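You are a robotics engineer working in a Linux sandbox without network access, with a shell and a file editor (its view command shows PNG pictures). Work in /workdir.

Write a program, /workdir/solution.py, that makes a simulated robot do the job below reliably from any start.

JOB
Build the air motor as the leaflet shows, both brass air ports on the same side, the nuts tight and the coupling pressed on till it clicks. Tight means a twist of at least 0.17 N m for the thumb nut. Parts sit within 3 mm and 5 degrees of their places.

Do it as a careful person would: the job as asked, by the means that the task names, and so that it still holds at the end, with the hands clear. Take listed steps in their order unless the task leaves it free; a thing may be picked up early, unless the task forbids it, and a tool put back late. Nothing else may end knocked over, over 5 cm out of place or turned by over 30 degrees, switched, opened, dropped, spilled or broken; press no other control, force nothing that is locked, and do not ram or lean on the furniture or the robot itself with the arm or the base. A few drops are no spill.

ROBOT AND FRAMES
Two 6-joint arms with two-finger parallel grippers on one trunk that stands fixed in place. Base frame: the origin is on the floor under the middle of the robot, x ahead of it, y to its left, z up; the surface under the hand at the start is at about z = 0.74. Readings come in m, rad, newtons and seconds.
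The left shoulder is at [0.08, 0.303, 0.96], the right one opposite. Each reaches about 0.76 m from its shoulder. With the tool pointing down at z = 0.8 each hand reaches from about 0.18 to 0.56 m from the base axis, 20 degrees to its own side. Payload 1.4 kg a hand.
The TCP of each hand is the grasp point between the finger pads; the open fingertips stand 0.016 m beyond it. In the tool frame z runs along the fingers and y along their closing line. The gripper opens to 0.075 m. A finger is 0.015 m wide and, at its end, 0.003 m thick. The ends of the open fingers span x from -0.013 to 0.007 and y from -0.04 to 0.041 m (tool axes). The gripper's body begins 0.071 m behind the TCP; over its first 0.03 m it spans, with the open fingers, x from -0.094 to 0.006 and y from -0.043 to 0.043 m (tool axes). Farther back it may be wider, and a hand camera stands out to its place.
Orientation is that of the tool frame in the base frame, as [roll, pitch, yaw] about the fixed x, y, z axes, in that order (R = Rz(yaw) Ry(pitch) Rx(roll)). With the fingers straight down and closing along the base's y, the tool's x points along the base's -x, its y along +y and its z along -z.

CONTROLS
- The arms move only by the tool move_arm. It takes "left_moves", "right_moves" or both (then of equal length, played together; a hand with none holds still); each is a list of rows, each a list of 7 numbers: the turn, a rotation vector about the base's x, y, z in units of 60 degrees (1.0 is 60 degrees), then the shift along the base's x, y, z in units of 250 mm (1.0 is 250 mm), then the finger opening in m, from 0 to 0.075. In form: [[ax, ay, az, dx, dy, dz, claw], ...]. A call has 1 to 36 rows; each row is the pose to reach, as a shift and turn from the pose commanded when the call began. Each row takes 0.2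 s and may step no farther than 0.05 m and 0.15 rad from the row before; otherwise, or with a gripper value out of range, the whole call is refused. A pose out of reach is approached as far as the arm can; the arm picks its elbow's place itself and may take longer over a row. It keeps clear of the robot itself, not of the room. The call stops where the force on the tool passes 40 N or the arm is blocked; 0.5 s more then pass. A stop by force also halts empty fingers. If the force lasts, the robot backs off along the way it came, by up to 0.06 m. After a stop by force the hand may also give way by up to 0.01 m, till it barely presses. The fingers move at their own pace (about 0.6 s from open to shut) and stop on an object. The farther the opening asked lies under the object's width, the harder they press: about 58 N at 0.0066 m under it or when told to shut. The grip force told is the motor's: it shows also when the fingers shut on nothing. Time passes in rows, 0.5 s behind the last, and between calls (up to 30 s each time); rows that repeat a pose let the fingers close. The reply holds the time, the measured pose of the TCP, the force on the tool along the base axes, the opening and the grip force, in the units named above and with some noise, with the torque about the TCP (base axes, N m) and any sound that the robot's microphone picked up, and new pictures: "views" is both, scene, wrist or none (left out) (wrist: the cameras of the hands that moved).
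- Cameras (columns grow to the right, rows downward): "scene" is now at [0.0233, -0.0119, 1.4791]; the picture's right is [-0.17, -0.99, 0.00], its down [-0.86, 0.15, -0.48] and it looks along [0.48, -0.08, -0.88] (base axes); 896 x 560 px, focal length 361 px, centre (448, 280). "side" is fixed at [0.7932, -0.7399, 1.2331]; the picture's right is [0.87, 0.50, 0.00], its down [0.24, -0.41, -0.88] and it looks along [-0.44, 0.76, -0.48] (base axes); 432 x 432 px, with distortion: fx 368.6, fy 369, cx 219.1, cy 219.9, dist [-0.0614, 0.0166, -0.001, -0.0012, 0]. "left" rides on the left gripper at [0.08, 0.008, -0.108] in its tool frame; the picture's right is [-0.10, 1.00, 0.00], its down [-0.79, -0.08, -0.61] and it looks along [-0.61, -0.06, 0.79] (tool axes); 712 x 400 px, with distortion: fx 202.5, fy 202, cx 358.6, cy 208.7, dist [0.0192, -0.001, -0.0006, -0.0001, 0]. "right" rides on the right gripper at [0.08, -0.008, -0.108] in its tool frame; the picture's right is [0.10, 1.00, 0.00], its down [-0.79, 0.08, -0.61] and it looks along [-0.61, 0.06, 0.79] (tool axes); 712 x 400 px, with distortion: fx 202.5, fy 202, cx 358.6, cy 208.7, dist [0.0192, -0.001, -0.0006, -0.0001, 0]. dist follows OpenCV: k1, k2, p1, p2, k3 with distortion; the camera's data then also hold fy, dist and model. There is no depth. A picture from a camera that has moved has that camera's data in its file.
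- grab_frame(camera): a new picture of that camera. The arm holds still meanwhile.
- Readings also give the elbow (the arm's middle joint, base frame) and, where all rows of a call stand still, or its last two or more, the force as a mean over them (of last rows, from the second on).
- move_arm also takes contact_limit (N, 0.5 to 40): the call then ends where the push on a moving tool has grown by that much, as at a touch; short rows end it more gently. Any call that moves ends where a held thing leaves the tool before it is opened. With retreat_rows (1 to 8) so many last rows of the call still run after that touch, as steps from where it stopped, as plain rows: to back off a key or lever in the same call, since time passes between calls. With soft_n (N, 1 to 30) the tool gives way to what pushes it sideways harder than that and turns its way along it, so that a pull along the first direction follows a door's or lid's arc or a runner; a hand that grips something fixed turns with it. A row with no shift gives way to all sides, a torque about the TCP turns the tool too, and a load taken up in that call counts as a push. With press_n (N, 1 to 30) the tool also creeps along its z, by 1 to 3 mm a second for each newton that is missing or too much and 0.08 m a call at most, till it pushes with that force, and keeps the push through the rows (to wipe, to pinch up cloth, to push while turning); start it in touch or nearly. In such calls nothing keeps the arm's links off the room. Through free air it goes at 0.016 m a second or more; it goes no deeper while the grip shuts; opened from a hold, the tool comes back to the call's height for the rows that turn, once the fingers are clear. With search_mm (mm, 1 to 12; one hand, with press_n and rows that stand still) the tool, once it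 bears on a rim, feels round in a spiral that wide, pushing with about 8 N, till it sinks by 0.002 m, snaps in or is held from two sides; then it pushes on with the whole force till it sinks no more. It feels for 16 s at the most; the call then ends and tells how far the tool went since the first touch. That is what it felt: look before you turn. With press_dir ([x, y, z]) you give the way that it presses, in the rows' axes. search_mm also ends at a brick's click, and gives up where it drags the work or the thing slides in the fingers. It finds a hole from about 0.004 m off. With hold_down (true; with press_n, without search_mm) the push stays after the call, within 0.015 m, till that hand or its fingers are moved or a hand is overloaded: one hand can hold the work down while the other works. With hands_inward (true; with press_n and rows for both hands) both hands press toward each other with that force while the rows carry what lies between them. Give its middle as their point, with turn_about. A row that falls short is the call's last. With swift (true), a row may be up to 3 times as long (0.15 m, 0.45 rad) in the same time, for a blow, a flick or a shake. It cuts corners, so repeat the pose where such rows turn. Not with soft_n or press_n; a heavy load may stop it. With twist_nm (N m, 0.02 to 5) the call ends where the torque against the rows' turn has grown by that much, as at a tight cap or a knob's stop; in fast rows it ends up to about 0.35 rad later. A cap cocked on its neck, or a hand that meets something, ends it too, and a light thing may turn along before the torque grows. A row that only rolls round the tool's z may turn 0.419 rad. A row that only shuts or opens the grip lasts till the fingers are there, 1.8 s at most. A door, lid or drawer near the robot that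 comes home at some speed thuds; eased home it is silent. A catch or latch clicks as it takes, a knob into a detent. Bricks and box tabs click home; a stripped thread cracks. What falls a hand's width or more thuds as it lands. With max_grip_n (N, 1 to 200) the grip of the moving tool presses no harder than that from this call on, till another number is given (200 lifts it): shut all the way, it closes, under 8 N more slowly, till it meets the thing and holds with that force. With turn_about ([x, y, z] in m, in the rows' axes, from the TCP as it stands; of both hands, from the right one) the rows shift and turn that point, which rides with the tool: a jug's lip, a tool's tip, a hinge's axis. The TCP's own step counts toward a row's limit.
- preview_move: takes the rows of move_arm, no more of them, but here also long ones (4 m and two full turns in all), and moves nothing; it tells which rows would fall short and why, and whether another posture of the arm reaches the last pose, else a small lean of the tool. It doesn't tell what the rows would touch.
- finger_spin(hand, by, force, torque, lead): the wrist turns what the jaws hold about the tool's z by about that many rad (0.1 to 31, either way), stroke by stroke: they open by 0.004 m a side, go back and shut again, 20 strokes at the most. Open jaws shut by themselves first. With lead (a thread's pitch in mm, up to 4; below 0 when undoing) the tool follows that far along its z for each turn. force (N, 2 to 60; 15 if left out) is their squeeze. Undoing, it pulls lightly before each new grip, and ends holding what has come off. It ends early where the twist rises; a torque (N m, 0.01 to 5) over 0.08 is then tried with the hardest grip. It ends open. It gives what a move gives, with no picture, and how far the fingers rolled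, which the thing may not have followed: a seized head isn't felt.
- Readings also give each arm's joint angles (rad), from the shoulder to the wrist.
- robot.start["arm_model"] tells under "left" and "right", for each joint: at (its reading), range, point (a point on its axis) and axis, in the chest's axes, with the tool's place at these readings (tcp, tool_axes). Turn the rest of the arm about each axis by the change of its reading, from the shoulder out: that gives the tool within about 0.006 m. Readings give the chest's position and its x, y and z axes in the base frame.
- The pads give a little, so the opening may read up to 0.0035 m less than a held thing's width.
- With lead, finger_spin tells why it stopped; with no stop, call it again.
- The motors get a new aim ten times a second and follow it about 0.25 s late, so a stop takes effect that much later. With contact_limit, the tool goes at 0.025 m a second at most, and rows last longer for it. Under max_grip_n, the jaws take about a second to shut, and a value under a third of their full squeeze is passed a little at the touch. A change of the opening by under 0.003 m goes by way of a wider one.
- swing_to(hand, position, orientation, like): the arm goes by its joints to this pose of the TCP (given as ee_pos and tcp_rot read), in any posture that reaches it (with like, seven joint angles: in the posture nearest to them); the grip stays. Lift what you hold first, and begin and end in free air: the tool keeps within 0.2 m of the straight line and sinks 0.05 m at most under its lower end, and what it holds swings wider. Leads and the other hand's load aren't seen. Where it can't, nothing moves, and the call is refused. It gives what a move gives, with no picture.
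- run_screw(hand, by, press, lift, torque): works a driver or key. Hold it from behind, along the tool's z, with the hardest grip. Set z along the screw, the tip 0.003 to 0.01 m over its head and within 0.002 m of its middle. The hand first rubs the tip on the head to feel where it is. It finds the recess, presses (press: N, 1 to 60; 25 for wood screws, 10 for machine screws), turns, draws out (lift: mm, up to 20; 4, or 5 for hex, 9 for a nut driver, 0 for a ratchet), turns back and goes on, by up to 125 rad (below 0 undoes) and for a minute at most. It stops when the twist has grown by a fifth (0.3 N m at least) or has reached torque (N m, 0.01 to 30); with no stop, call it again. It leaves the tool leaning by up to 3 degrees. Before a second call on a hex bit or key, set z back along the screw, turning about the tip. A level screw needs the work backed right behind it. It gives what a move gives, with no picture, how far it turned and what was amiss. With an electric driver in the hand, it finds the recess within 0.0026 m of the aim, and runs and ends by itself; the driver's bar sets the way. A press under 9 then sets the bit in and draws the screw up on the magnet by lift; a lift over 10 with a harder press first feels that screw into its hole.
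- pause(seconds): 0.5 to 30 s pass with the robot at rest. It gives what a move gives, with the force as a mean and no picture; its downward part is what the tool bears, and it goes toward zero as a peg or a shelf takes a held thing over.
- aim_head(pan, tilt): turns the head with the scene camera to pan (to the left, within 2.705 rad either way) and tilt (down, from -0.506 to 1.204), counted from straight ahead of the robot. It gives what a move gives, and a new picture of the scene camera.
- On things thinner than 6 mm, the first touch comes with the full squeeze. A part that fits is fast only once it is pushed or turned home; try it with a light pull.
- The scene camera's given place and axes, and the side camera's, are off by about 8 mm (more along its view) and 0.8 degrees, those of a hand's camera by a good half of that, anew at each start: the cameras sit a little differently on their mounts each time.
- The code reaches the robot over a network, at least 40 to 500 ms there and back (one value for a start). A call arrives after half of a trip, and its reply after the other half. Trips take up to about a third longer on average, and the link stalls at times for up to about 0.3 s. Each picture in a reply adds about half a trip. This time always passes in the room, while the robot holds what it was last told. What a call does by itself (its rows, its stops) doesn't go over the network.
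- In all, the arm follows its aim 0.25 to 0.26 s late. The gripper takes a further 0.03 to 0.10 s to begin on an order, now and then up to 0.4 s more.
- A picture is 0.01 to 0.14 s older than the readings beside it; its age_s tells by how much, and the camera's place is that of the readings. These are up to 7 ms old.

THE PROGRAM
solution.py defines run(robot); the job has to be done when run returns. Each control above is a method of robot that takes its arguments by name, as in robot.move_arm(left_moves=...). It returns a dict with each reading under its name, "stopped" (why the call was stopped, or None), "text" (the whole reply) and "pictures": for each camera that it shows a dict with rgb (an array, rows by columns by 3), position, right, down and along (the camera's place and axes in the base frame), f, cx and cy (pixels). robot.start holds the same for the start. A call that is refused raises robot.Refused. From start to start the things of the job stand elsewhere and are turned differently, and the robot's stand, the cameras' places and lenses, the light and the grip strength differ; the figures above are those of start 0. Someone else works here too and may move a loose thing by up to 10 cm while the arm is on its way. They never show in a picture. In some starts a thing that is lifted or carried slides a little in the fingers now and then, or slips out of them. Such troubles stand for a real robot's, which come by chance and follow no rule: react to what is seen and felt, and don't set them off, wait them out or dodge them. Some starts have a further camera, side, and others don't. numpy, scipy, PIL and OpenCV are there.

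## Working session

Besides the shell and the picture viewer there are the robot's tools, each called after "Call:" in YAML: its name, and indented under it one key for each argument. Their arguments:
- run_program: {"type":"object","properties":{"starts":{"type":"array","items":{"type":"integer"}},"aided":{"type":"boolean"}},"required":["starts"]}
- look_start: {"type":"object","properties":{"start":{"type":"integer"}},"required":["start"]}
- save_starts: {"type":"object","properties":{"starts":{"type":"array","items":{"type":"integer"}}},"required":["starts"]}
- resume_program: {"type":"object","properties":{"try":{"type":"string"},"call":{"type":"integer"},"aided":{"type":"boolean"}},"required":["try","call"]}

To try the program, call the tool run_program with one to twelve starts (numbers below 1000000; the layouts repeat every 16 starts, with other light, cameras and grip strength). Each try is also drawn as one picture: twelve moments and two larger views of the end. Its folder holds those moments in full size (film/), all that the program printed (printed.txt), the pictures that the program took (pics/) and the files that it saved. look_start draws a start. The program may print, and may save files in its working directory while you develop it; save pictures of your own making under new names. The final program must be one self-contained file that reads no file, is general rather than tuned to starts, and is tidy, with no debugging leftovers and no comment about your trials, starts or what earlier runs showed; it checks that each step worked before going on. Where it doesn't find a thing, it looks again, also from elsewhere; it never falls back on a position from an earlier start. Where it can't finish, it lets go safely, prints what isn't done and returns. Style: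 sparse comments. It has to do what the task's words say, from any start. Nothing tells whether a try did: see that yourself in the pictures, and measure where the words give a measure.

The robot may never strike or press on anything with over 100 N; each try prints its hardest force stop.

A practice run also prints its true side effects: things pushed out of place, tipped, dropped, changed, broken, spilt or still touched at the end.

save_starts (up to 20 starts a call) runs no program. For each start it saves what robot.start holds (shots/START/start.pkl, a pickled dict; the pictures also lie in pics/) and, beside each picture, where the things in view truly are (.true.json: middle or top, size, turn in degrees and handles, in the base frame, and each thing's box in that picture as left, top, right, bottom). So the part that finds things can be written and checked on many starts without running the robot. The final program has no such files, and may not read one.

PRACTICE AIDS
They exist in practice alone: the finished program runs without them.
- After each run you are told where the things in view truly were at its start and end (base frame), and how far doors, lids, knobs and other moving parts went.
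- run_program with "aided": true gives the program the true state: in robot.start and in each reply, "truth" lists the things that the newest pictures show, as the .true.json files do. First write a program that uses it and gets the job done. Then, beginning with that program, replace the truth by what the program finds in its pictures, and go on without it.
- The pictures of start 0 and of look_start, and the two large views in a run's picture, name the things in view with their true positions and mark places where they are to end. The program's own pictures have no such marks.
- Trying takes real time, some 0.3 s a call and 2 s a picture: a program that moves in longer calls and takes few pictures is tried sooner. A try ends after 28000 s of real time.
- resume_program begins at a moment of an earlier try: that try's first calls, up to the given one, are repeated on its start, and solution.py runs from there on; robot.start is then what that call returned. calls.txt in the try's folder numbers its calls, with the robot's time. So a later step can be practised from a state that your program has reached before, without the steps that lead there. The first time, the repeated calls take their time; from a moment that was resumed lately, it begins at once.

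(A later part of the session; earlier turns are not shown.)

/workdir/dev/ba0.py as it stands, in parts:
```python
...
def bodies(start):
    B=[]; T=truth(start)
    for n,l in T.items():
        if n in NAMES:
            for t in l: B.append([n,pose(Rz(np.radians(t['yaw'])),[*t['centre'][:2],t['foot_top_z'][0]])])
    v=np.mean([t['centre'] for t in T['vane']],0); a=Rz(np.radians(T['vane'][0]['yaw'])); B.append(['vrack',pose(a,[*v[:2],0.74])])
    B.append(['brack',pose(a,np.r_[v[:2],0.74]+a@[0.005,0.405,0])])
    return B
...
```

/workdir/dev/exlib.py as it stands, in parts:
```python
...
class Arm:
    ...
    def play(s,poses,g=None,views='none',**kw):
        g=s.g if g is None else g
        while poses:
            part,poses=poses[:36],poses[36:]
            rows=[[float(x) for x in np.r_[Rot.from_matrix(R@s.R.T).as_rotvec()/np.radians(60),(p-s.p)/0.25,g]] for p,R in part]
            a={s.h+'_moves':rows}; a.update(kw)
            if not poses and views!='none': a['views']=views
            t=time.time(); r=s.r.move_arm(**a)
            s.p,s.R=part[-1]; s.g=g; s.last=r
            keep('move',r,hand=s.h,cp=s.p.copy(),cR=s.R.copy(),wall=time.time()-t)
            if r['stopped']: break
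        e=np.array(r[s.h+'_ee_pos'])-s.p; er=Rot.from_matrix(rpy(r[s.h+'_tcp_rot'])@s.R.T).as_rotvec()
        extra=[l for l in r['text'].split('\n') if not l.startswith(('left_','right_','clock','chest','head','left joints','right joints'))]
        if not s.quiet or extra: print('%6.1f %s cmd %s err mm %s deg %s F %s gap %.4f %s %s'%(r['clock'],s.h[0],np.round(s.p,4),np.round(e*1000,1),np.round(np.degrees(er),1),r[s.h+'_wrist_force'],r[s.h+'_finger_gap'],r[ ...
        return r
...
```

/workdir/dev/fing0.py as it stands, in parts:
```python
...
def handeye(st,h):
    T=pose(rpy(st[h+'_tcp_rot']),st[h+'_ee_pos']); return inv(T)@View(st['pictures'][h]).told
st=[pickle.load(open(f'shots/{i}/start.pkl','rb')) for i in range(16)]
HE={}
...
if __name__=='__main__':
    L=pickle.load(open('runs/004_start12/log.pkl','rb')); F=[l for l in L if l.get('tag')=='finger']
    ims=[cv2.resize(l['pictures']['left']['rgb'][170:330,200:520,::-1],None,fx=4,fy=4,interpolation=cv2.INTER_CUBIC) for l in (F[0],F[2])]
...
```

```bash
cd /workdir; mkdir -p src; cat > src/a_geom.py <<'EOF'
"""Builds the air motor with two arms.

Every part is a small edge model. One Kalman filter holds the errors of both arms, the camera mounts
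and the poses of all parts, and is corrected by fitting the models to the pictures. While one hand
sets a part in, the other hand's camera watches from the side.
"""
import cv2
import numpy as np
from scipy.spatial.transform import Rotation

MM = 1e-3
DEG = np.pi / 180
TABLE = 0.74
UP = np.array([0.0, 0.0, 1.0])
DOWN = np.diag([-1.0, 1.0, -1.0])


# ---------------------------------------------------------------- poses

def rot(v):
    return cv2.Rodrigues(np.asarray(v, float))[0]


def rotvec(R):
    return Rotation.from_matrix(R).as_rotvec()


def rx(a):
    return rot([a, 0, 0])


def ry(a):
    return rot([0, a, 0])


def rz(a):
    return rot([0, 0, a])


def pose(R=None, p=(0, 0, 0)):
    T = np.eye(4)
    T[:3, 3] = p
    if R is not None:
        T[:3, :3] = R
    return T


def inv(T):
    return pose(T[:3, :3].T, -T[:3, :3].T @ T[:3, 3])


def apply(T, P):
    return np.asarray(P) @ T[:3, :3].T + T[:3, 3]


def shifted(T, d):
    return pose(T[:3, :3], T[:3, 3] + d)


def nudge(T, d):
    return T @ pose(rot(d[3:]), d[:3])


def twist(A, B):
    D = inv(A) @ B
    return np.r_[D[:3, 3], rotvec(D[:3, :3])]


def adjoint(T):
    A = np.zeros((6, 6))
    A[:3, :3] = A[3:, 3:] = T[:3, :3]
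    A[:3, 3:] = np.cross(T[:3, 3], T[:3, :3].T).T
    return A


def norm(v):
    return np.linalg.norm(v, axis=-1)


def unit(v):
    return v / np.maximum(norm(v), 1e-12)[..., None]


def wrap(a, period=2 * np.pi):
    return (a + period / 2) % period - period / 2


def heading(T):
    return np.arctan2(T[1, 0], T[0, 0])


def lean(T):
    return np.arccos(np.clip(T[2, 2], -1, 1))


def ramp(x, lo, hi):
    return np.clip((x - lo) / (hi - lo), 0, 1)


def spread(mm, deg):
    """Standard deviations of a pose; each argument is one number or three."""
    return np.r_[np.broadcast_to(mm, 3) * MM, np.broadcast_to(deg, 3) * DEG]


# ---------------------------------------------------------------- arm kinematics

SHOULDER = {"left": np.array([0.06, 0.3, 0.96]), "right": np.array([0.06, -0.3, 0.96])}
UPPER, FORE, WRIST, HAND = 0.264, np.array([0.245, 0, 0.06]), 0.074, np.array([0.044, 0, 0.1663])
CRANK = np.arctan2(FORE[2], FORE[0])
Q_MIN = np.array([-2.5, -1.536, CRANK + 0.12, -1.536, -1.536, -2.059])
Q_MAX = np.array([2.5, 2.059, 3.054, 1.536, 1.536, 2.059])


def chain(side, q):
    """Tool pose, and a point on and the direction of each joint axis."""
    A = rz(q[0])
    shoulder = SHOULDER[side] + 0.02 * A[:, 0]
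    elbow = shoulder + A @ ry(q[1]) @ [0, 0, UPPER]
    wrist = elbow + A @ ry(q[1] + q[2] - np.pi / 2) @ FORE
    B = A @ ry(q[1] + q[2] + q[3] - np.pi)
    centre = wrist - WRIST * B[:, 2]
    R = B @ rx(q[4]) @ rz(q[5]) @ DOWN
    points = np.array([SHOULDER[side], shoulder, elbow, wrist, centre, centre])
    axes = np.array([UP, A[:, 1], A[:, 1], A[:, 1], B[:, 0], -R[:, 2]])
    return pose(R, centre + R @ HAND), points, axes


def forward(side, q):
    return chain(side, q)[0]


def jacobian(side, q):
    T, points, axes = chain(side, q)
    return np.hstack([np.cross(axes, T[:3, 3] - points) @ T[:3, :3], axes @ T[:3, :3]]).T


def joints(side, T):
    """Joint angles for a tool pose, or None if it is too far away."""
    W = T[:3, 3] - T[:3, :3] @ HAND - SHOULDER[side]
    turn = np.arctan2(W[1], W[0])
    M = rz(-turn) @ T[:3, :3] @ DOWN
    pitch = np.arctan2(M[0, 2], M[2, 2])
    r, z = np.hypot(W[0], W[1]) - 0.02 + WRIST * np.sin(pitch), W[2] + WRIST * np.cos(pitch)
    fore = np.hypot(FORE[0], FORE[2])
    c = (r * r + z * z - UPPER ** 2 - fore ** 2) / (2 * UPPER * fore)
    if abs(c) > 1:
        return None
    bend = np.arccos(c)
    lift = np.arctan2(r, z) - np.arctan2(fore * np.sin(bend), UPPER + fore * c)
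    return np.array([turn, lift, bend + CRANK, pitch + np.pi - lift - bend - CRANK,
                     -np.arcsin(np.clip(M[1, 2], -1, 1)), np.arctan2(M[1, 0], M[1, 1])])


def slack(side, T):
    """How far the nearest joint is from its end; negative if the pose is out of reach."""
    q = joints(side, T)
    return -1.0 if q is None else min((q - Q_MIN).min(), (Q_MAX - q).min())


def tool_axes(yaw, tilt=0.0):
    """Fingers down, then leaning by tilt toward the heading yaw; they close across that heading."""
    return rz(yaw) @ ry(-tilt) @ DOWN


EOF
cat > src/b_shapes.py <<'EOF'
# ---------------------------------------------------------------- edge models (sizes in mm)

def hull(discs, step=1.2):
    """Evenly spaced points and normals on the convex hull of discs (x, y, r)."""
    d = np.array(discs, float)
    a = (np.arange(721) + 0.5) * np.pi / 360
    N = np.c_[np.cos(a), np.sin(a)]
    k = (N @ d[:, :2].T + d[:, 2]).argmax(1)
    P = d[k, :2] + N * d[k, 2:]
    s = np.r_[0, np.cumsum(norm(np.diff(P, axis=0)))]
    n = max(12, int(s[-1] / step))
    t = (np.arange(n) + 0.5) * s[-1] / n
    P, N = (np.c_[np.interp(t, s, A[:, 0]), np.interp(t, s, A[:, 1])] for A in (P, N))
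    return P, unit(N)


def disc(r, x=0, y=0):
    return [(x, y, r)]


def box(x0, x1, y0, y1, r=0.2):
    return [(x, y, r) for x in (x0 + r, x1 - r) for y in (y0 + r, y1 - r)]


class Solid:
    def blocks(self, P, eye):
        """Which of the lines from the points P to the eye pass through this solid."""
        d = eye - P
        length = norm(d)
        d = d / length[:, None] + 1e-9
        a, b = (self.low - P) / d, (self.high - P) / d
        t0 = np.maximum(np.minimum(a, b).max(1), 0.8 * MM)
        t1 = np.minimum(np.maximum(a, b).min(1), length - 0.03)
        hit = t1 > t0
        if hit.any():
            t0, t1 = t0[hit, None], t1[hit, None]
            t = t0 + (t1 - t0) * np.linspace(0, 1, int((t1 - t0).max() / (1.5 * MM)) + 2)
            hit[hit] = self.inside(P[hit, None] + d[hit, None] * t[..., None]).any(1)
        return hit


class Shape(Solid):
    """Upright prisms (outline, bottom, top, edge radius) less holes, with painted rings and upright edges."""
    CELL = 0.25
    QUADRANTS = np.array([(-1, -1), (-1, 1), (1, -1), (1, 1)])

    def __init__(self, colour, solids, holes=(), rings=(), creases=(), lumps=(), period=0.0, step=1.2):
        self.colour, self.solids, self.period = colour, solids, period
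        filled = [*solids, *lumps]
        rim = np.vstack([hull(p[0])[0] for p in filled])
        self.levels = np.unique([z for p in (*filled, *holes) for z in p[1:3]])
        self.low = np.r_[rim.min(0) - 1.5, self.levels[0]] * MM
        self.high = np.r_[rim.max(0) + 1.5, self.levels[-1]] * MM
        self.height, self.radius = self.high[2], norm(rim).max() * MM
        self.middle = np.array([0, 0, np.mean(max(solids, key=lambda p: p[0][0][2])[1:3]) * MM])
        nx, ny = ((self.high - self.low)[:2] / MM / self.CELL).astype(int) + 1
        self.grid = np.zeros((len(self.levels) + 1, ny, nx), np.uint8)
        for value, group in ((1, filled), (0, holes)):
            for discs, z0, z1, _ in group:
                polygon = np.round((hull(discs, 0.3)[0] - self.low[:2] / MM) / self.CELL * 16).astype(np.int32)
                for i in np.nonzero((self.levels[:-1] >= z0) & (self.levels[1:] <= z1))[0]:
                    cv2.fillPoly(self.grid[i + 1], [polygon], value, shift=4)
        self.core = np.array([cv2.erode(g, np.ones((3, 3), np.uint8)) for g in self.grid])
        self.blobs = [np.array([[x, y, z] for x, y in hull(p[0], 4)[0] for z in p[1:3]]) * MM for p in solids]

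        # Rows: point, normals of the two faces, edge radius, kind (0 hollow, 1 proud, 2 painted).
        rows = []
        for discs, z0, z1, radius in (*solids, *holes):
            P, N = hull(discs, step)
            N = np.c_[N, np.zeros(len(P))]
            for z in (z0, z1):
                X = np.c_[P, np.full(len(P), z)]
                full = np.array([self.inside((X + 0.5 * a * N + 0.3 * b * UP) * MM, self.grid)
                                 for a, b in self.QUADRANTS]).T
                count, away = full.sum(1), -(full @ self.QUADRANTS)
                rows.append(np.c_[X * MM, N * away[:, :1], UP * away[:, 1:], (count == 1) * radius * MM,
                                  count == 1][count % 2 == 1])
        for discs, z in rings:
            rows.append([[x * MM, y * MM, z * MM, *n, 0, *UP, 0, 2] for (x, y), n in zip(*hull(discs, step))])
        for (x, y), z0, z1, a, b in creases:
            rows.append([[x * MM, y * MM, z * MM, *a, 0, *b, 0, 0.3 * MM, 1] for z in np.arange(z0 + 1, z1, 2.4)])
        self.rims = np.vstack(rows)

    def inside(self, P, grid=None):
        grid = self.core if grid is None else grid
        ix, iy = (np.clip(((P[..., k] - self.low[k]) / (MM * self.CELL) + 0.5).astype(int), 0, grid.shape[2 - k] - 1)
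                  for k in (0, 1))
        return grid[np.searchsorted(self.levels, P[..., 2] / MM), iy, ix] > 0

    def edges(self, eye):
        """Rows of point, tangent, outward normal and weight for the edges that face the eye."""
        X, A, B, radius, kind = np.split(self.rims, [3, 6, 9, 10], axis=1)
        a, b = (((eye - X) * N).sum(1, keepdims=True) for N in (A, B))
        contour = (kind == 1) & (a * b < 0)
        facing = np.where(kind == 1, (a > 0) | (b > 0), (b > 0) & ((a > 0) | (kind == 2)))
        out = unit(np.where(contour, A * np.abs(b) + B * np.abs(a), A + B))
        weight = facing * np.where(contour | (kind == 2), 1, np.where(kind == 1, 0.35, 0.15))
        rows = [np.hstack([X + radius * (out - A - B), np.cross(A, B), out, weight, X + 0.1 * MM * out])]
        for discs, z0, z1, _ in self.solids:
            d = np.array(discs, float)
            e = eye[:2] / MM - d[:, :2]
            if (norm(e) < d[:, 2] + 2).any():
                continue
            z = np.linspace(z0 + 1, z1 - 1, max(2, round((z1 - z0) / 1.7)))
            for sign in (-1, 1):
                angle = np.arctan2(e[:, 1], e[:, 0]) + sign * np.arccos(d[:, 2] / norm(e))
                k = (sign * wrap(angle - angle[0])).argmax() if len(d) == 1 else self.outermost(d, angle, eye)
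                n = np.array([np.cos(angle[k]), np.sin(angle[k]), 0])
                Q = (np.r_[d[k, :2], 0] + d[k, 2] * n + np.outer(z, UP)) * MM
                real = self.inside(Q - 0.4 * MM * n, self.grid) & ~self.inside(Q + 0.5 * MM * n, self.grid)
                rows.append(np.c_[Q, np.tile(np.r_[UP, n], (len(z), 1)), real, Q + 0.1 * MM * n])
        rows = np.vstack(rows)
        return rows[rows[:, 9] > 0]

    @staticmethod
    def outermost(discs, angle, eye):
        N = np.c_[np.cos(angle), np.sin(angle)]
        return (N @ discs[:, :2].T + discs[:, 2] - (N @ eye[:2] / MM)[:, None]).max(1).argmin()


class Gripper(Solid):
    """The hand in its tool frame. Finger points are (x, distance from the pad's plane, z)."""
    INNER = np.array(FINGER_INNER) * MM
    OUTER = np.array(FINGER_OUTER) * MM
    colour, period, middle, radius = None, 2 * np.pi, np.zeros(3), 0.17
    low, high = np.array([-0.097, -0.07, -0.17]), np.array([0.012, 0.07, 0.018])

    def __init__(self):
        self.gap = 0.075

    def inside(self, P):
        x, y, z = P[..., 0], np.abs(P[..., 1]) - self.gap / 2, P[..., 2]
        back = np.interp(-z, -self.INNER[1:, 2], self.INNER[1:, 0])
        front, thick = (np.interp(-z, -self.OUTER[:, 2], self.OUTER[:, k]) for k in (0, 1))
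        finger = (z < 0.017) & (x > back - MM) & (x < front + MM) & (y > -0.8 * MM) & (y < thick + MM)
        body = (z < -0.056) & (y < np.maximum(0.029, 0.047 - self.gap / 2)) & ((z > -0.105) | (y < 0.035 - self.gap / 2))
        return finger | body

    def edges(self, eye):
        rows = []
        for sign in (-1, 1):
            for line, out in ((self.INNER, -1), (self.OUTER, 1), (np.array([self.INNER[0], self.OUTER[0]]), 0)):
                line = line * [1, sign, 1] + [0, sign * self.gap / 2, 0]
                normal = np.array([0, sign * out, 1 - abs(out)])
                if out < 0 and sign * eye[1] > self.gap / 2 - 0.006:
                    continue
                for a, b in zip(line, line[1:]):
                    for t in np.linspace(0.15, 0.85, int(np.clip(norm(b - a) / (1.5 * MM), 2, 10))):
                        p = a + t * (b - a)
                        if p[2] > -0.045:
                            rows.append([*p, *unit(b - a), *normal, 1 if out else 3, *p])
        return np.array(rows)


EOF
cat > dev/parts_dim.py <<'EOF'
DIM=dict(R=27,r=8,a=32,bh=14,pock=13.3,pd=8,thru=6.5,stud=3,sx=32,bore=20,ecc=2,sh=3.5,
 stub=7.5,rtop=47,rr=18,shaft=5,sw=2.2,si=7,ph=6,nh=13,ns=7,nb=3.2,nr=12,cr=11,ch=24,ct=8,br=13,red0=7.5,red1=11.5,bb=5.2,vw=5.5,vt=1.5,
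 kx=25,ky=85,kz=16,lx=22,ly=80,lz=6,mx=11,my=70,mz=18,rho=0.8,ppd=8,ppock=13.3,psh=3.5)
def build(name,D):
    g=type('G',(),D); lemon=[(0,0,g.R),(g.a,0,g.r),(-g.a,0,g.r)]; rho=g.rho
    if name=='base': return Shape('metal',[(lemon,0,g.bh,rho)]+[(disc(g.stud,x),g.bh,82,0.8) for x in(-g.sx,g.sx)],[(disc(g.pock),g.bh-g.pd,g.bh,0.5),(disc(g.thru),0,g.bh-g.pd,0.3)],lumps=[(box(-5,5,-30,-26),2,12,0)],period=2*np.pi)
    if name=='cylinder': return Shape('green',[(lemon,0,40,rho)],[(disc(g.bore,0,g.ecc),0,40,0.5)]+[(disc(g.sh,x),0,40,0.5) for x in(-g.sx,g.sx)],lumps=[(box(-6,6,-30,-26),15,25,0)],period=2*np.pi)
    if name=='plate': return Shape('dark',[(lemon,0,14,rho)],[(disc(g.ppock),14-g.ppd,14,0.5),(disc(g.ph),0,14-g.ppd,0.3)]+[(disc(g.psh,x),0,14,0.5) for x in(-g.sx,g.sx)],period=np.pi)
    if name=='rotor':
        sl=[box(g.si,20,-g.sw,g.sw),box(-20,-g.si,-g.sw,g.sw),box(-g.sw,g.sw,g.si,20),box(-g.sw,g.sw,-20,-g.si)]
        e=np.sqrt(g.rr**2-g.sw**2); ln=[]
        for u in([1,0],[0,1],[-1,0],[0,-1]):
            u=np.array(u); v=np.array([-u[1],u[0]])
            for sg in(-1,1): ln.append((e*u+sg*g.sw*v,g.stub,g.rtop,u,-sg*v))
        return Shape('metal',[(disc(g.shaft),0,g.stub,0.8),(disc(g.rr),g.stub,g.rtop,0.5),(disc(g.shaft),g.rtop,77,1)],[(b,g.stub,g.rtop,0.3) for b in sl],creases=ln,period=np.pi/2)
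    if name=='nut': return Shape('yellow',[(disc(g.ns),0,g.nh,0.5),(disc(g.nr),g.nh,26,rho)],[(disc(g.nb),0,26,0.5)])
    if name=='coupling': return Shape('blue',[(disc(g.cr),0,g.ch,rho),(disc(g.ct),g.ch,32,rho)])
    if name=='bearing': return Shape('red',[(disc(g.br),0,8,0.6)],[(disc(g.bb),0,8,0.6)],rings=[(disc(g.red0),8),(disc(g.red1),8)])
    if name=='vane': return Shape('orange',[(box(-g.vw,g.vw,-g.vt,g.vt,0.4),0,39,0.4)],period=np.pi)
    if name=='brack': return Shape('white',[(box(-g.kx,g.kx,-g.ky,g.ky,0.5),0,g.kz,0.5)],step=3,period=np.pi)
    if name=='vrack': return Shape('white',[(box(-g.lx,g.lx,-g.ly,g.ly,0.5),0,g.lz,0.5),(box(-g.mx,g.mx,-g.my,g.my,0.5),g.lz,g.mz,0.3)],step=3,period=np.pi)
NAMES='base cylinder plate rotor nut coupling bearing vane brack vrack'.split()
EOF
cat > src/c_vision.py <<'EOF'
# ---------------------------------------------------------------- pictures

HUES = {"green": (-128, 30, 0.12), "yellow": (-78, 20, 0.22), "orange": (-40, 20, 0.2),
        "red": (-3, 20, 0.2), "blue": (127, 28, 0.36)}


class View:
    """One picture, taken by the camera frame `camera`."""

    def __init__(self, picture, camera):
        self.camera, self.rgb = camera, picture["rgb"]
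        self.f = np.array([picture["f"], picture.get("fy", picture["f"])])
        self.c = np.array([picture["cx"], picture["cy"]]) - 0.5
        self.k = np.array(picture.get("dist", np.zeros(5)), float)
        self.size = np.array(self.rgb.shape[1::-1])
        ycc = cv2.cvtColor(self.rgb, cv2.COLOR_RGB2YCrCb).astype(np.float32) * np.float32([1, 1.3, 1.3])
        self.image = cv2.GaussianBlur(ycc, (0, 0), 0.5)
        self.maps = {}

    def pixels(self, C):
        p = np.clip(C[..., :2] / np.maximum(C[..., 2:], 1e-3), -3, 3)
        x, y = p[..., 0], p[..., 1]
        r = x * x + y * y
        k1, k2, p1, p2, _ = self.k
        g = 1 + k1 * r + k2 * r * r
        return self.c + self.f * np.stack([x * g + 2 * p1 * x * y + p2 * (r + 2 * x * x),
                                           y * g + p1 * (r + 2 * y * y) + 2 * p2 * x * y], -1)

    def project(self, P):
        return self.pixels(apply(inv(self.camera.pose()), P))

    def within(self, uv, border=3):
        return (uv > border).all(-1) & (uv < self.size - 1 - border).all(-1)

    def on_plane(self, uv, z):
        """Where the rays of these pixels meet the level z."""
        uv = np.asarray(uv, float)
        ray = np.concatenate([(uv - self.c) / self.f, np.ones(uv.shape[:-1] + (1,))], -1)
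        for _ in range(4):
            ray[..., :2] += (uv - self.pixels(ray)) / self.f
        T = self.camera.pose()
        ray = ray @ T[:3, :3].T
        return T[:3, 3] + ray * ((z - T[2, 3]) / np.minimum(ray[..., 2:], -1e-3))

    def sample(self, image, uv, how=cv2.INTER_LINEAR):
        uv = np.atleast_2d(uv).astype(np.float32)
        return cv2.remap(image, uv[..., 0], uv[..., 1], how, borderMode=cv2.BORDER_REPLICATE)

    def colour(self, name):
        """How much each pixel looks like that material, judged against the bench's own colour."""
        if not self.maps:
            log = np.log(cv2.GaussianBlur(self.rgb.astype(np.float32), (0, 0), 0.6) + 10)
            tone = np.dstack([log[..., 0] - log[..., 1], log[..., 2] - log[..., 1], log[..., 1]])
            uv = np.mgrid[4:self.size[0]:6, 4:self.size[1]:6].reshape(2, -1).T
            P, t = self.on_plane(uv, TABLE), tone[uv[:, 1], uv[:, 0]]
            t = t[(P[:, 0] > 0.2) & (P[:, 0] < 0.75) & (np.abs(P[:, 1]) < 0.55) & (t[:, 2] > np.log(60))]
            t = t[(t[:, 1] - t[:, 0] < 0.6) & (t[:, 1] - t[:, 0] > np.quantile(t[:, 1] - t[:, 0], 0.7) - 0.08)] \
                if len(t) > 50 else t
            bench = np.median(t, 0) if len(t) > 50 else np.array([-0.1, 0.14, np.log(140)])
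            a, b, light = np.moveaxis(tone - bench.astype(np.float32), 2, 0)
            self.tone = a, b, light
            hue, strength = np.degrees(np.arctan2(b + 0.13, a - 0.1)), np.hypot(b + 0.13, a - 0.1)
            for key, (middle, width, least) in HUES.items():
                self.maps[key] = (ramp(np.abs(wrap(hue - middle, 360)), width * 1.2, width * 0.7)
                                  * ramp(strength, least * 0.7, least * 1.3))
            plain = ramp(sum(self.maps.values()), 0.6, 0.1)
            grey = ramp(a - b, 0.06, 0.15) * plain
            self.maps["dark"] = ramp(light, -0.55, -0.85) * plain
            self.maps["white"] = grey * ramp(light, 0.08, 0.25)
            self.maps["metal"] = grey * (1 - self.maps["dark"]) * (1 - 0.7 * self.maps["white"])
        return self.maps[name].astype(np.float32)

    def responses(self):
        """Edge strength for eight directions of the edge's normal, blurred for the coarse search."""
        if not hasattr(self, "oriented"):
            image = cv2.GaussianBlur(self.image, (0, 0), 0.7)
            gx, gy = cv2.Sobel(image, -1, 1, 0, scale=1 / 8), cv2.Sobel(image, -1, 0, 1, scale=1 / 8)
            xx, xy, yy = ((u * v) @ np.ones(3, np.float32) for u, v in ((gx, gx), (gx, gy), (gy, gy)))
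            maps = []
            for a in np.arange(8) * np.pi / 4:
                m = np.maximum(np.float32(np.cos(a)) * (xx - yy) + np.float32(2 * np.sin(a)) * xy, 0) / (xx + yy + 9)
                m = m * m
                maps.append(cv2.GaussianBlur(m - 0.5 * cv2.blur(m, (13, 13)), (0, 0), 0.9))
            self.oriented = np.pad(np.array(maps), ((0, 0), (PAD, PAD), (PAD, PAD)))
        return self.oriented

    def edges_near(self, uv, normal, sigma):
        """Offset along the normal, and strength, of the likeliest edge at each point."""
        reach = np.ceil(2.5 * sigma + 1)
        t = np.arange(-reach - 0.5, reach + 0.51, 0.5)
        line, along = uv[:, None] + normal[:, None] * t[:, None], (normal[:, ::-1] * [1, -1])[:, None]
        profile = sum(self.sample(self.image, line + k * along, cv2.INTER_CUBIC) for k in (-0.8, 0, 0.8)) / 3
        g = norm(profile[:, 2:] - profile[:, :-2])
        t, mid = t[2:-2], g[:, 1:-1]
        score = ((mid >= g[:, :-2]) & (mid > g[:, 2:])) * np.sqrt(mid) * np.exp(-0.5 * (t / sigma) ** 2)
        k, i = score.argmax(1), np.arange(len(uv))
        a, b, c = g[i, k], g[i, k + 1], g[i, k + 2]
        offset = t[k] + np.clip(0.25 * (a - c) / np.minimum(a - 2 * b + c, -1e-6), -0.3, 0.3)
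        return offset, np.where(score.max(1) > 0, b, 0)


PAD = 64


class Outline:
    """The visible edge points of some bodies in one view, in the frame of the first body."""

    def __init__(self, view, bodies, others, where=None):
        self.view, self.bodies = view, bodies
        camera, root = view.camera.pose(), bodies[0].pose()
        move = np.eye(4) if where is None else where @ inv(root)
        root = move @ root
        placed = [(b, move @ b.pose() if b in bodies else b.pose()) for b in dict.fromkeys([*bodies, *others])]
        rows, self.total = [], 1e-9
        for body, T in placed[:len(bodies)]:
            e = body.shape.edges(apply(inv(T), camera[:3, 3]))
            if not isinstance(body.shape, Gripper):
                e = e[~body.shape.blocks(e[:, 10:], apply(inv(T), camera[:3, 3]))]
            self.total += e[:, 9].sum()
            C = apply(inv(camera) @ T, e[:, :3])
            e = e[(C[:, 2] > 0.02) & view.within(view.pixels(C))]
            for other, U in placed:
                if other is not body and len(e) and not isinstance(body.shape, Gripper):
                    e = e[~other.shape.blocks(apply(inv(U) @ T, e[:, 10:]), apply(inv(U), camera[:3, 3]))]
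            M = inv(root) @ T
            rows.append(np.c_[apply(M, e[:, :3]), e[:, 3:6] @ M[:3, :3].T, e[:, 6:9] @ M[:3, :3].T, e[:, 9]])
        self.P, self.tangent, self.out, weight = np.split(np.vstack(rows), [3, 6, 9], axis=1)
        self.weight = weight[:, 0]
        self.seen = self.weight.sum() / self.total
        self.rel = inv(camera) @ root
        self.blobs = [(b.shape.colour, apply(inv(root) @ T, blob)) for b, T in placed[:len(bodies)]
                      if b.shape.colour for blob in b.shape.blobs]

    def linear(self, rel):
        """Pixels, edge normals, their change with the body's pose, and weights."""
        C = apply(rel, self.P)
        uv = self.view.pixels(C)
        D = (self.view.pixels(C[:, None] + 1e-5 * rel[:3, :3].T) - uv[:, None]) / 1e-5
        t = np.einsum("nji,nj->ni", D, self.tangent)
        normal = unit(t[:, ::-1] * [1, -1])
        g = np.einsum("nji,ni->nj", D, normal)
        sign = np.where((g * self.out).sum(1) < 0, -1, 1)[:, None]
        weight = self.weight * np.minimum(1, norm(t) * 0.8 * MM) * self.view.within(uv)
        return uv, normal * sign, np.c_[g, np.cross(self.P, g)] * sign, weight

    def measure(self, rel, sigma):
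        """Information matrix and vector on the pose at rel, and the share of edges found there."""
        uv, normal, J, weight = self.linear(rel)
        offset, strength = self.view.edges_near(uv, normal, sigma)
        clear = strength ** 2 / (strength ** 2 + 20)
        share = (weight * clear / (1 + (offset / 0.9) ** 4)).sum() / (weight.sum() + 1e-9)
        w = weight * clear / (1 + (offset / (0.6 * sigma)) ** 2) ** 1.5 / 0.8 ** 2
        # Blur makes a thing look a little fatter or thinner; that unknown is taken out.
        J = np.c_[J, self.weight >= 1]
        H, b = J.T @ (J * w[:, None]), J.T @ (w * offset)
        k = H[:6, 6] / (H[6, 6] + 1 / 0.2 ** 2)
        return H[:6, :6] - np.outer(k, H[6, :6]), b[:6] - k * b[6], share

    def settle(self, rel, prior, sigmas):
        """The best pose near rel, given the inverse covariance around the expected pose."""
        for sigma in sigmas:
            H, b, share = self.measure(rel, sigma)
            rel = nudge(rel, np.linalg.solve(H + prior, b - prior @ twist(self.rel, rel)))
        return rel, share

    def tint(self, rel, reach=0):
        """How well the bodies' colours fill their outlines, for each shift up to reach pixels."""
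        score, total = np.zeros((2 * reach + 1, 2 * reach + 1), np.float32), 1e-9
        for colour in {c for c, _ in self.blobs}:
            polygons = [self.view.pixels(apply(rel, blob)) for c, blob in self.blobs if c == colour]
            uv = np.vstack(polygons)
            lo = np.clip(uv.min(0) - 6, 0, self.view.size - 2).astype(int)
            hi = np.clip(uv.max(0) + 7, lo + 1, self.view.size).astype(int)
            mask = np.zeros((hi - lo)[::-1], np.uint8)
            for p in polygons:
                cv2.fillConvexPoly(mask, cv2.convexHull(np.round((p - lo) * 8).astype(np.int32)), 1, shift=3)
            ring = cv2.dilate(mask, np.ones((9, 9), np.uint8)) - cv2.dilate(mask, np.ones((3, 3), np.uint8))
            kernel = mask / (mask.sum() + 1.0) - 0.7 * ring / (ring.sum() + 1.0)
            area = np.pad(self.view.colour(colour), reach)[lo[1]:hi[1] + 2 * reach, lo[0]:hi[0] + 2 * reach]
            score += cv2.matchTemplate(area, kernel.astype(np.float32), cv2.TM_CCORR) * np.float32(mask.sum())
            total += mask.sum()
        return score / total

    def search(self, cov, keep=3):
        """Likely poses within the covariance, as (score, pose), by sliding the outline over the picture."""
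        uv, normal, J, weight = self.linear(self.rel)
        centre = np.average(self.P, 0, weight + 1e-9)
        at = self.view.pixels(apply(self.rel, centre))
        G = np.array([self.view.pixels(apply(nudge(self.rel, d), centre)) - at for d in np.eye(6) * 1e-5]).T / 1e-5
        S = G @ cov @ G.T + 0.3 * np.eye(2)
        K = cov @ G.T @ np.linalg.inv(S)
        root = np.linalg.cholesky(cov - K @ G @ cov + 1e-12 * np.eye(6))
        size, ways = np.linalg.eigh((J @ root).T @ (J @ root * weight[:, None]) / (weight.sum() + 1e-9))
        steps = [np.linspace(-2, 2, 2 * n + 1) * (n > 0)
                 for n in np.minimum(np.sqrt(np.maximum(size, 0)) * 2 / 1.6, [0, 0, 0, 1, 2, 5]).astype(int)]
        trials = np.array(np.meshgrid(*steps)).reshape(6, -1).T
        trials = trials[np.argsort(norm(trials))[:45]]
        reach = int(np.clip(3 * np.sqrt(np.linalg.eigvalsh(S)[1]), 2, PAD - 1))
        shifts = np.moveaxis(np.mgrid[-reach:reach + 1, -reach:reach + 1][::-1], 0, 2)
        ground = 0.5 * self.tint(self.rel, reach) - 0.012 * np.einsum("...i,ij,...j", shifts, np.linalg.inv(S), shifts)
        pick = np.searchsorted(np.cumsum(weight), (np.arange(110) + 0.5) / 110 * weight.sum())
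        pick = np.minimum(pick, len(weight) - 1)
        ways_of = np.round(np.arctan2(normal[pick, 1], normal[pick, 0]) / (np.pi / 8)).astype(int) % 8
        maps, found = self.view.responses(), []
        for trial in trials:
            d = root @ ways @ trial
            p = self.view.pixels(apply(nudge(self.rel, d), self.P[pick]))
            p = np.round(np.clip(p, 0, self.view.size - 1)).astype(int) + PAD - reach
            score = sum(maps[k, y:y + 2 * reach + 1, x:x + 2 * reach + 1] for k, (x, y) in zip(ways_of, p))
            score = 1.6 * score / len(pick) + ground - 0.008 * trial @ trial
            i = np.unravel_index(score.argmax(), score.shape)
            found.append((score[i], d, shifts[i]))
        best = []
        for score, d, shift in sorted(found, key=lambda f: -f[0])[:keep]:
            move = K @ shift
            for _ in range(2):
                move += K @ (at + shift - self.view.pixels(apply(nudge(self.rel, d + move), centre)))
            best.append((score, nudge(self.rel, d + move)))
        return best


EOF
cat > src/d_filter.py <<'EOF'
# ---------------------------------------------------------------- the filter

class Filter:
    """Covariance P over all unknowns; x is the correction that is not yet taken into them."""

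    def __init__(self):
        self.x, self.P, self.frames = np.zeros(0), np.zeros((0, 0)), []

    def add(self, frame, sd):
        n = len(self.x)
        self.x = np.pad(self.x, (0, len(sd)))
        self.P = np.pad(self.P, (0, len(sd)))
        self.P[n:, n:] = np.diag(np.square(sd))
        self.frames.append(frame)
        return slice(n, n + len(sd))

    def solve(self, terms):
        """Sets x from terms (A, H, z) with H A x = z, and returns the covariance that would follow."""
        if not terms:
            self.x[:] = 0
            return self.P
        A, z = np.vstack([t[0] for t in terms]), np.concatenate([t[2] for t in terms])
        HA = np.vstack([t[1] @ t[0] for t in terms])
        gain = self.P @ A.T @ np.linalg.inv(np.eye(len(z)) + HA @ self.P @ A.T)
        self.x = gain @ z
        P = self.P - gain @ HA @ self.P
        return (P + P.T) / 2

    def commit(self, terms):
        self.P = self.solve(terms)
        for frame in self.frames:
            frame.commit()
        self.x[:] = 0

    def between(self, a, b):
        """Pose of b in a's frame, and its change with the unknowns."""
        rel = inv(a.pose()) @ b.pose()
        return rel, b.jacobian() - adjoint(inv(rel)) @ a.jacobian()

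    def constrain(self, a, b, error, sd):
        """Takes in that error(pose of b in a's frame) is zero, to within sd."""
        rel, A = self.between(a, b)
        e = np.atleast_1d(error(rel))
        D = np.array([np.atleast_1d(error(nudge(rel, d))) - e for d in np.eye(6) * 1e-6]).T / 1e-6
        H = np.diag(1 / np.square(np.broadcast_to(sd, e.shape)))
        self.commit([(D @ A, H, -H @ e)])


class Frame:
    """An uncertain pose relative to a parent frame."""

    def __init__(self, filt, parent, rel, sd, shape=None, name=""):
        self.filter, self.parent, self.rel, self.shape, self.name = filt, parent, rel, shape, name
        self.i = filt.add(self, sd)

    def local(self):
        return nudge(self.rel, self.filter.x[self.i])

    def commit(self):
        self.rel = self.local()

    def pose(self):
        return self.local() if self.parent is None else self.parent.pose() @ self.local()

    def jacobian(self):
        J = np.zeros((6, len(self.filter.x)))
        if self.parent is not None:
            J = adjoint(inv(self.local())) @ self.parent.jacobian()
        J[:, self.i] += np.eye(6)
        return J

    def loosen(self, sd, axes=None):
        """Adds uncertainty, given in the body's own axes or in those of the world pose `axes`."""
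        A = np.eye(6) if axes is None else adjoint(inv(self.pose()) @ axes)
        self.filter.P[self.i, self.i] += A @ np.diag(np.square(sd)) @ A.T

    def reset(self, parent, rel, sd):
        self.parent, self.rel = parent, rel
        self.filter.P[self.i] = self.filter.P[:, self.i] = 0
        self.loosen(sd)

    def attach(self, parent):
        """Hands the frame to another parent without moving it."""
        rel, A = self.filter.between(parent, self)
        P = self.filter.P
        P[self.i] = A @ P
        P[:, self.i] = P @ A.T
        self.parent, self.rel = parent, rel


def rigid(T):
    u, _, v = np.linalg.svd(T[:3, :3])
    return pose(u @ v, T[:3, 3])


def told_pose(picture):
    return rigid(pose(np.array([picture[k] for k in ("right", "down", "along")]).T, picture["position"]))


def read_pose(reply, side):
    return pose(Rotation.from_euler("xyz", reply[side + "_tcp_rot"]).as_matrix(), reply[side + "_ee_pos"])


EOF
cat > dev/common.py <<'EOF'
import sys,pickle,json,glob,time
import numpy as np
np.set_printoptions(precision=3,suppress=True,linewidth=170)
FINGER_INNER=[(6,0,16),(-8,0,15),(-20,0,-10),(-60,0,-55)]
FINGER_OUTER=[(6,2.3,16),(7,5,-3),(7,22,-42),(7,27,-58)]
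for f in('a_geom','b_shapes','c_vision','d_filter'): exec(compile(open(f'/workdir/src/{f}.py').read(),f,'exec'))
exec(open('/workdir/dev/parts_dim.py').read())
def draw(v,outs,s=2,box=None):
    im=cv2.resize(v.rgb[...,::-1],None,fx=s,fy=s,interpolation=cv2.INTER_CUBIC)
    for o,rel in outs:
        for p,w in zip(v.pixels(apply(rel,o.P)),o.weight): cv2.circle(im,tuple(np.round(((p+0.5)*s-0.5)*16).astype(int).tolist()),8*(s>3)+4,(0,0,255) if w>=1 else (0,255,255),-1,cv2.LINE_AA,4)
    return im if box is None else im[box[1]*s:box[3]*s,box[0]*s:box[2]*s]
def truth(r):
    T={}
    for t in r['truth']: T.setdefault(t['name'].split()[-1],[]).append(t)
    return T
def handeye(h):
    s=1 if h=='left' else -1
    M=np.array([[-0.0975*s,-0.7866,-0.6097,0.08],[0.9952,-0.077*s,-0.0597*s,0.008*s],[0,-0.6126,0.7904,-0.108],[0,0,0,1]]); return rigid(M)
EOF
cat > dev/fing1.py <<'EOF'
exec(open('/workdir/dev/common.py').read())
groups=[]
for i in range(16):
    st=pickle.load(open(f'shots/{i}/start.pkl','rb'))
    for h in SHOULDER: groups.append((h,[(st['pictures'][h],st[h+'_finger_gap'])],f'{i}{h[0]}'))
for f,h in (('runs/002_start0/log.pkl','right'),('runs/004_start12/log.pkl','left')):
    L=pickle.load(open(f,'rb')); groups.append((h,[(l['pictures'][h],L[i-1][h+'_finger_gap']) for i,l in enumerate(L) if l.get('tag')=='finger'],f))
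sd=spread(4,0.45); cov=np.diag(sd**2); prior=np.linalg.inv(cov)
G=[]
for h,pics,name in groups:
    F=Filter(); cam=Frame(F,None,handeye(h),sd); g=Frame(F,None,np.eye(4),sd*0,Gripper())
    vs=[(View(p,cam),gap) for p,gap in pics]; g.shape.gap=vs[0][1]
    o=Outline(vs[0][0],[g],[]); best=max((o.settle(r,prior,(3,3,2,2,1.5,1))[::-1] for s,r in o.search(cov)),key=lambda t:t[0])
    G.append([vs,g,o.rel.copy(),best[1],name]); print(name,round(best[0],2),twist(o.rel,best[1])[:3]*1000)
# parameters
par=[('I',0,0),('I',1,0),('I',1,2),('I',2,0),('I',3,0),('O',0,1),('O',1,0),('O',1,1),('O',1,2),('O',2,0),('O',2,1),('O',2,2),('O',3,1),('O',3,0)]
def setp(k,d):
    a,i,j=par[k]; (Gripper.INNER if a=='I' else Gripper.OUTER)[i,j]+=d
    if k==0: Gripper.OUTER[0,0]+=d
tot=np.zeros(len(par)); psd=np.array([0.01,3,1,6,8,1,1,3,6,2,6,8,5,2])*MM
for it,sig in enumerate((4,3,3,2,2,1.5,1.5,1,1,1,1)):
    n=len(par); H=np.zeros((n+6*len(G),)*2); b=np.zeros(len(H)); H[:n,:n]=np.diag(1/psd**2); b[:n]=-tot/psd**2; sh=[]
    for gi,(vs,g,rel0,rel,name) in enumerate(G):
        ix=np.r_[np.arange(n),n+6*gi+np.arange(6)]; H[np.ix_(ix[n:],ix[n:])]+=prior; b[ix[n:]]-=prior@twist(rel0,rel)
        for v,gap in vs:
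            g.shape.gap=gap; o=Outline(v,[g],[]); uv,nn,J,w=o.linear(rel); off,stg=v.edges_near(uv,nn,sig); cols=[]
            for k in range(n):
                setp(k,1e-7); e=g.shape.edges(v.camera.pose()[:3,3]); setp(k,-1e-7)
                cols.append(((v.pixels(apply(rel,e[:,:3]))-uv)*nn).sum(1)/1e-7 if len(e)==len(uv) else 0*w)
            J=np.c_[np.array(cols).T,J]; w=w*stg**2/(stg**2+100)/(1+(off/(0.6*sig))**2)**1.5*(4 if len(vs)>1 else 1)
            H[np.ix_(ix,ix)]+=J.T@(J*w[:,None]); b[ix]+=J.T@(w*off); sh.append(np.median(abs(off)))
    d=np.linalg.solve(H,b); tot+=d[:n]
    for k in range(n): setp(k,d[k])
    for gi,x in enumerate(G): x[3]=nudge(x[3],d[n+6*gi:n+6*gi+6])
    print(it,np.mean(sh),np.max(sh))
print(np.round(Gripper.INNER*1000,1).tolist(),np.round(Gripper.OUTER*1000,1).tolist())
D=np.array([twist(x[2],x[3]) for x in G]); print(D.mean(0)*[1e3,1e3,1e3,57,57,57],D.std(0)*[1e3,1e3,1e3,57,57,57]); print(D[[1,24,-2,-1]]*[1e3,1e3,1e3,57,57,57])
ims=[]
for x in G[-2:]:
    for v,gap in x[0][:3:2]:
        x[1].shape.gap=gap; ims.append(draw(v,[(Outline(v,[x[1]],[]),x[3])],3,(220,170,480,300)))
cv2.imwrite('w/a.png',np.vstack([np.hstack(ims[:2]),np.hstack(ims[2:])]))
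EOF
time python3 dev/fing1.py | tail -32
```

```text
9r 0.71 [0.14  1.066 2.338]
10l 0.64 [ -2.438   4.006 -11.84 ]
10r 0.68 [ 0.725 -0.254 -6.699]
11l 0.69 [-0.117 -1.113 -1.317]
11r 0.68 [ 0.835 -3.393  0.917]
12l 0.69 [-7.027 -3.306  2.432]
12r 0.67 [ 3.073 -1.335 -3.552]
13l 0.66 [ 2.679 -3.858 -2.1  ]
13r 0.7 [ 2.62  -0.159 -5.55 ]
14l 0.72 [ 1.515  3.212 -3.449]
14r 0.69 [-5.424 -1.617  4.186]
15l 0.72 [ 0.591  5.059 -0.772]
15r 0.7 [-2.493 -2.042 -2.644]
runs/002_start0/log.pkl 0.72 [-4.659 -0.533  3.439]
runs/004_start12/log.pkl 0.7 [-6.863 -3.298  2.008]
0 0.6578558793026786 2.5587408700957894
1 0.209973573544994 0.9771849568933249
2 0.16939097172580658 0.9306288436055183
3 0.16314959521405398 0.7415180802345276
4 0.16076990249566733 0.7409263104200363
5 0.1580124067608267 0.6700562387704849
6 0.1559697261545807 0.6838052868843079
7 0.1535510812420398 0.6670039296150208
8 0.1549768132623285 0.6770375370979309
9 0.1552553927525878 0.6840120553970337
10 0.15725507168099284 0.7076056748628616
[[6.0, 0.0, 16.0], [-6.3, 0.0, 15.4], [-24.8, 0.0, -10.0], [-53.5, 0.0, -55.0]] [[6.0, 2.9, 16.0], [7.9, 6.5, -13.2], [8.9, 18.3, -43.6], [7.0, 27.0, -58.0]]
[ 0.461  0.202 -1.451  0.059 -0.    -0.065] [3.13  3.2   4.116 0.274 0.176 0.198]
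[[-3.67  -0.644  3.234 -0.216 -0.019  0.114]
 [-6.023 -3.166  2.032  0.256 -0.029 -0.137]
 [-3.54  -0.648  3.088 -0.291 -0.163  0.048]
 [-5.602 -3.13   1.495  0.367 -0.186 -0.065]]
real	0m43.724s
user	0m41.047s
sys	0m2.000s
```

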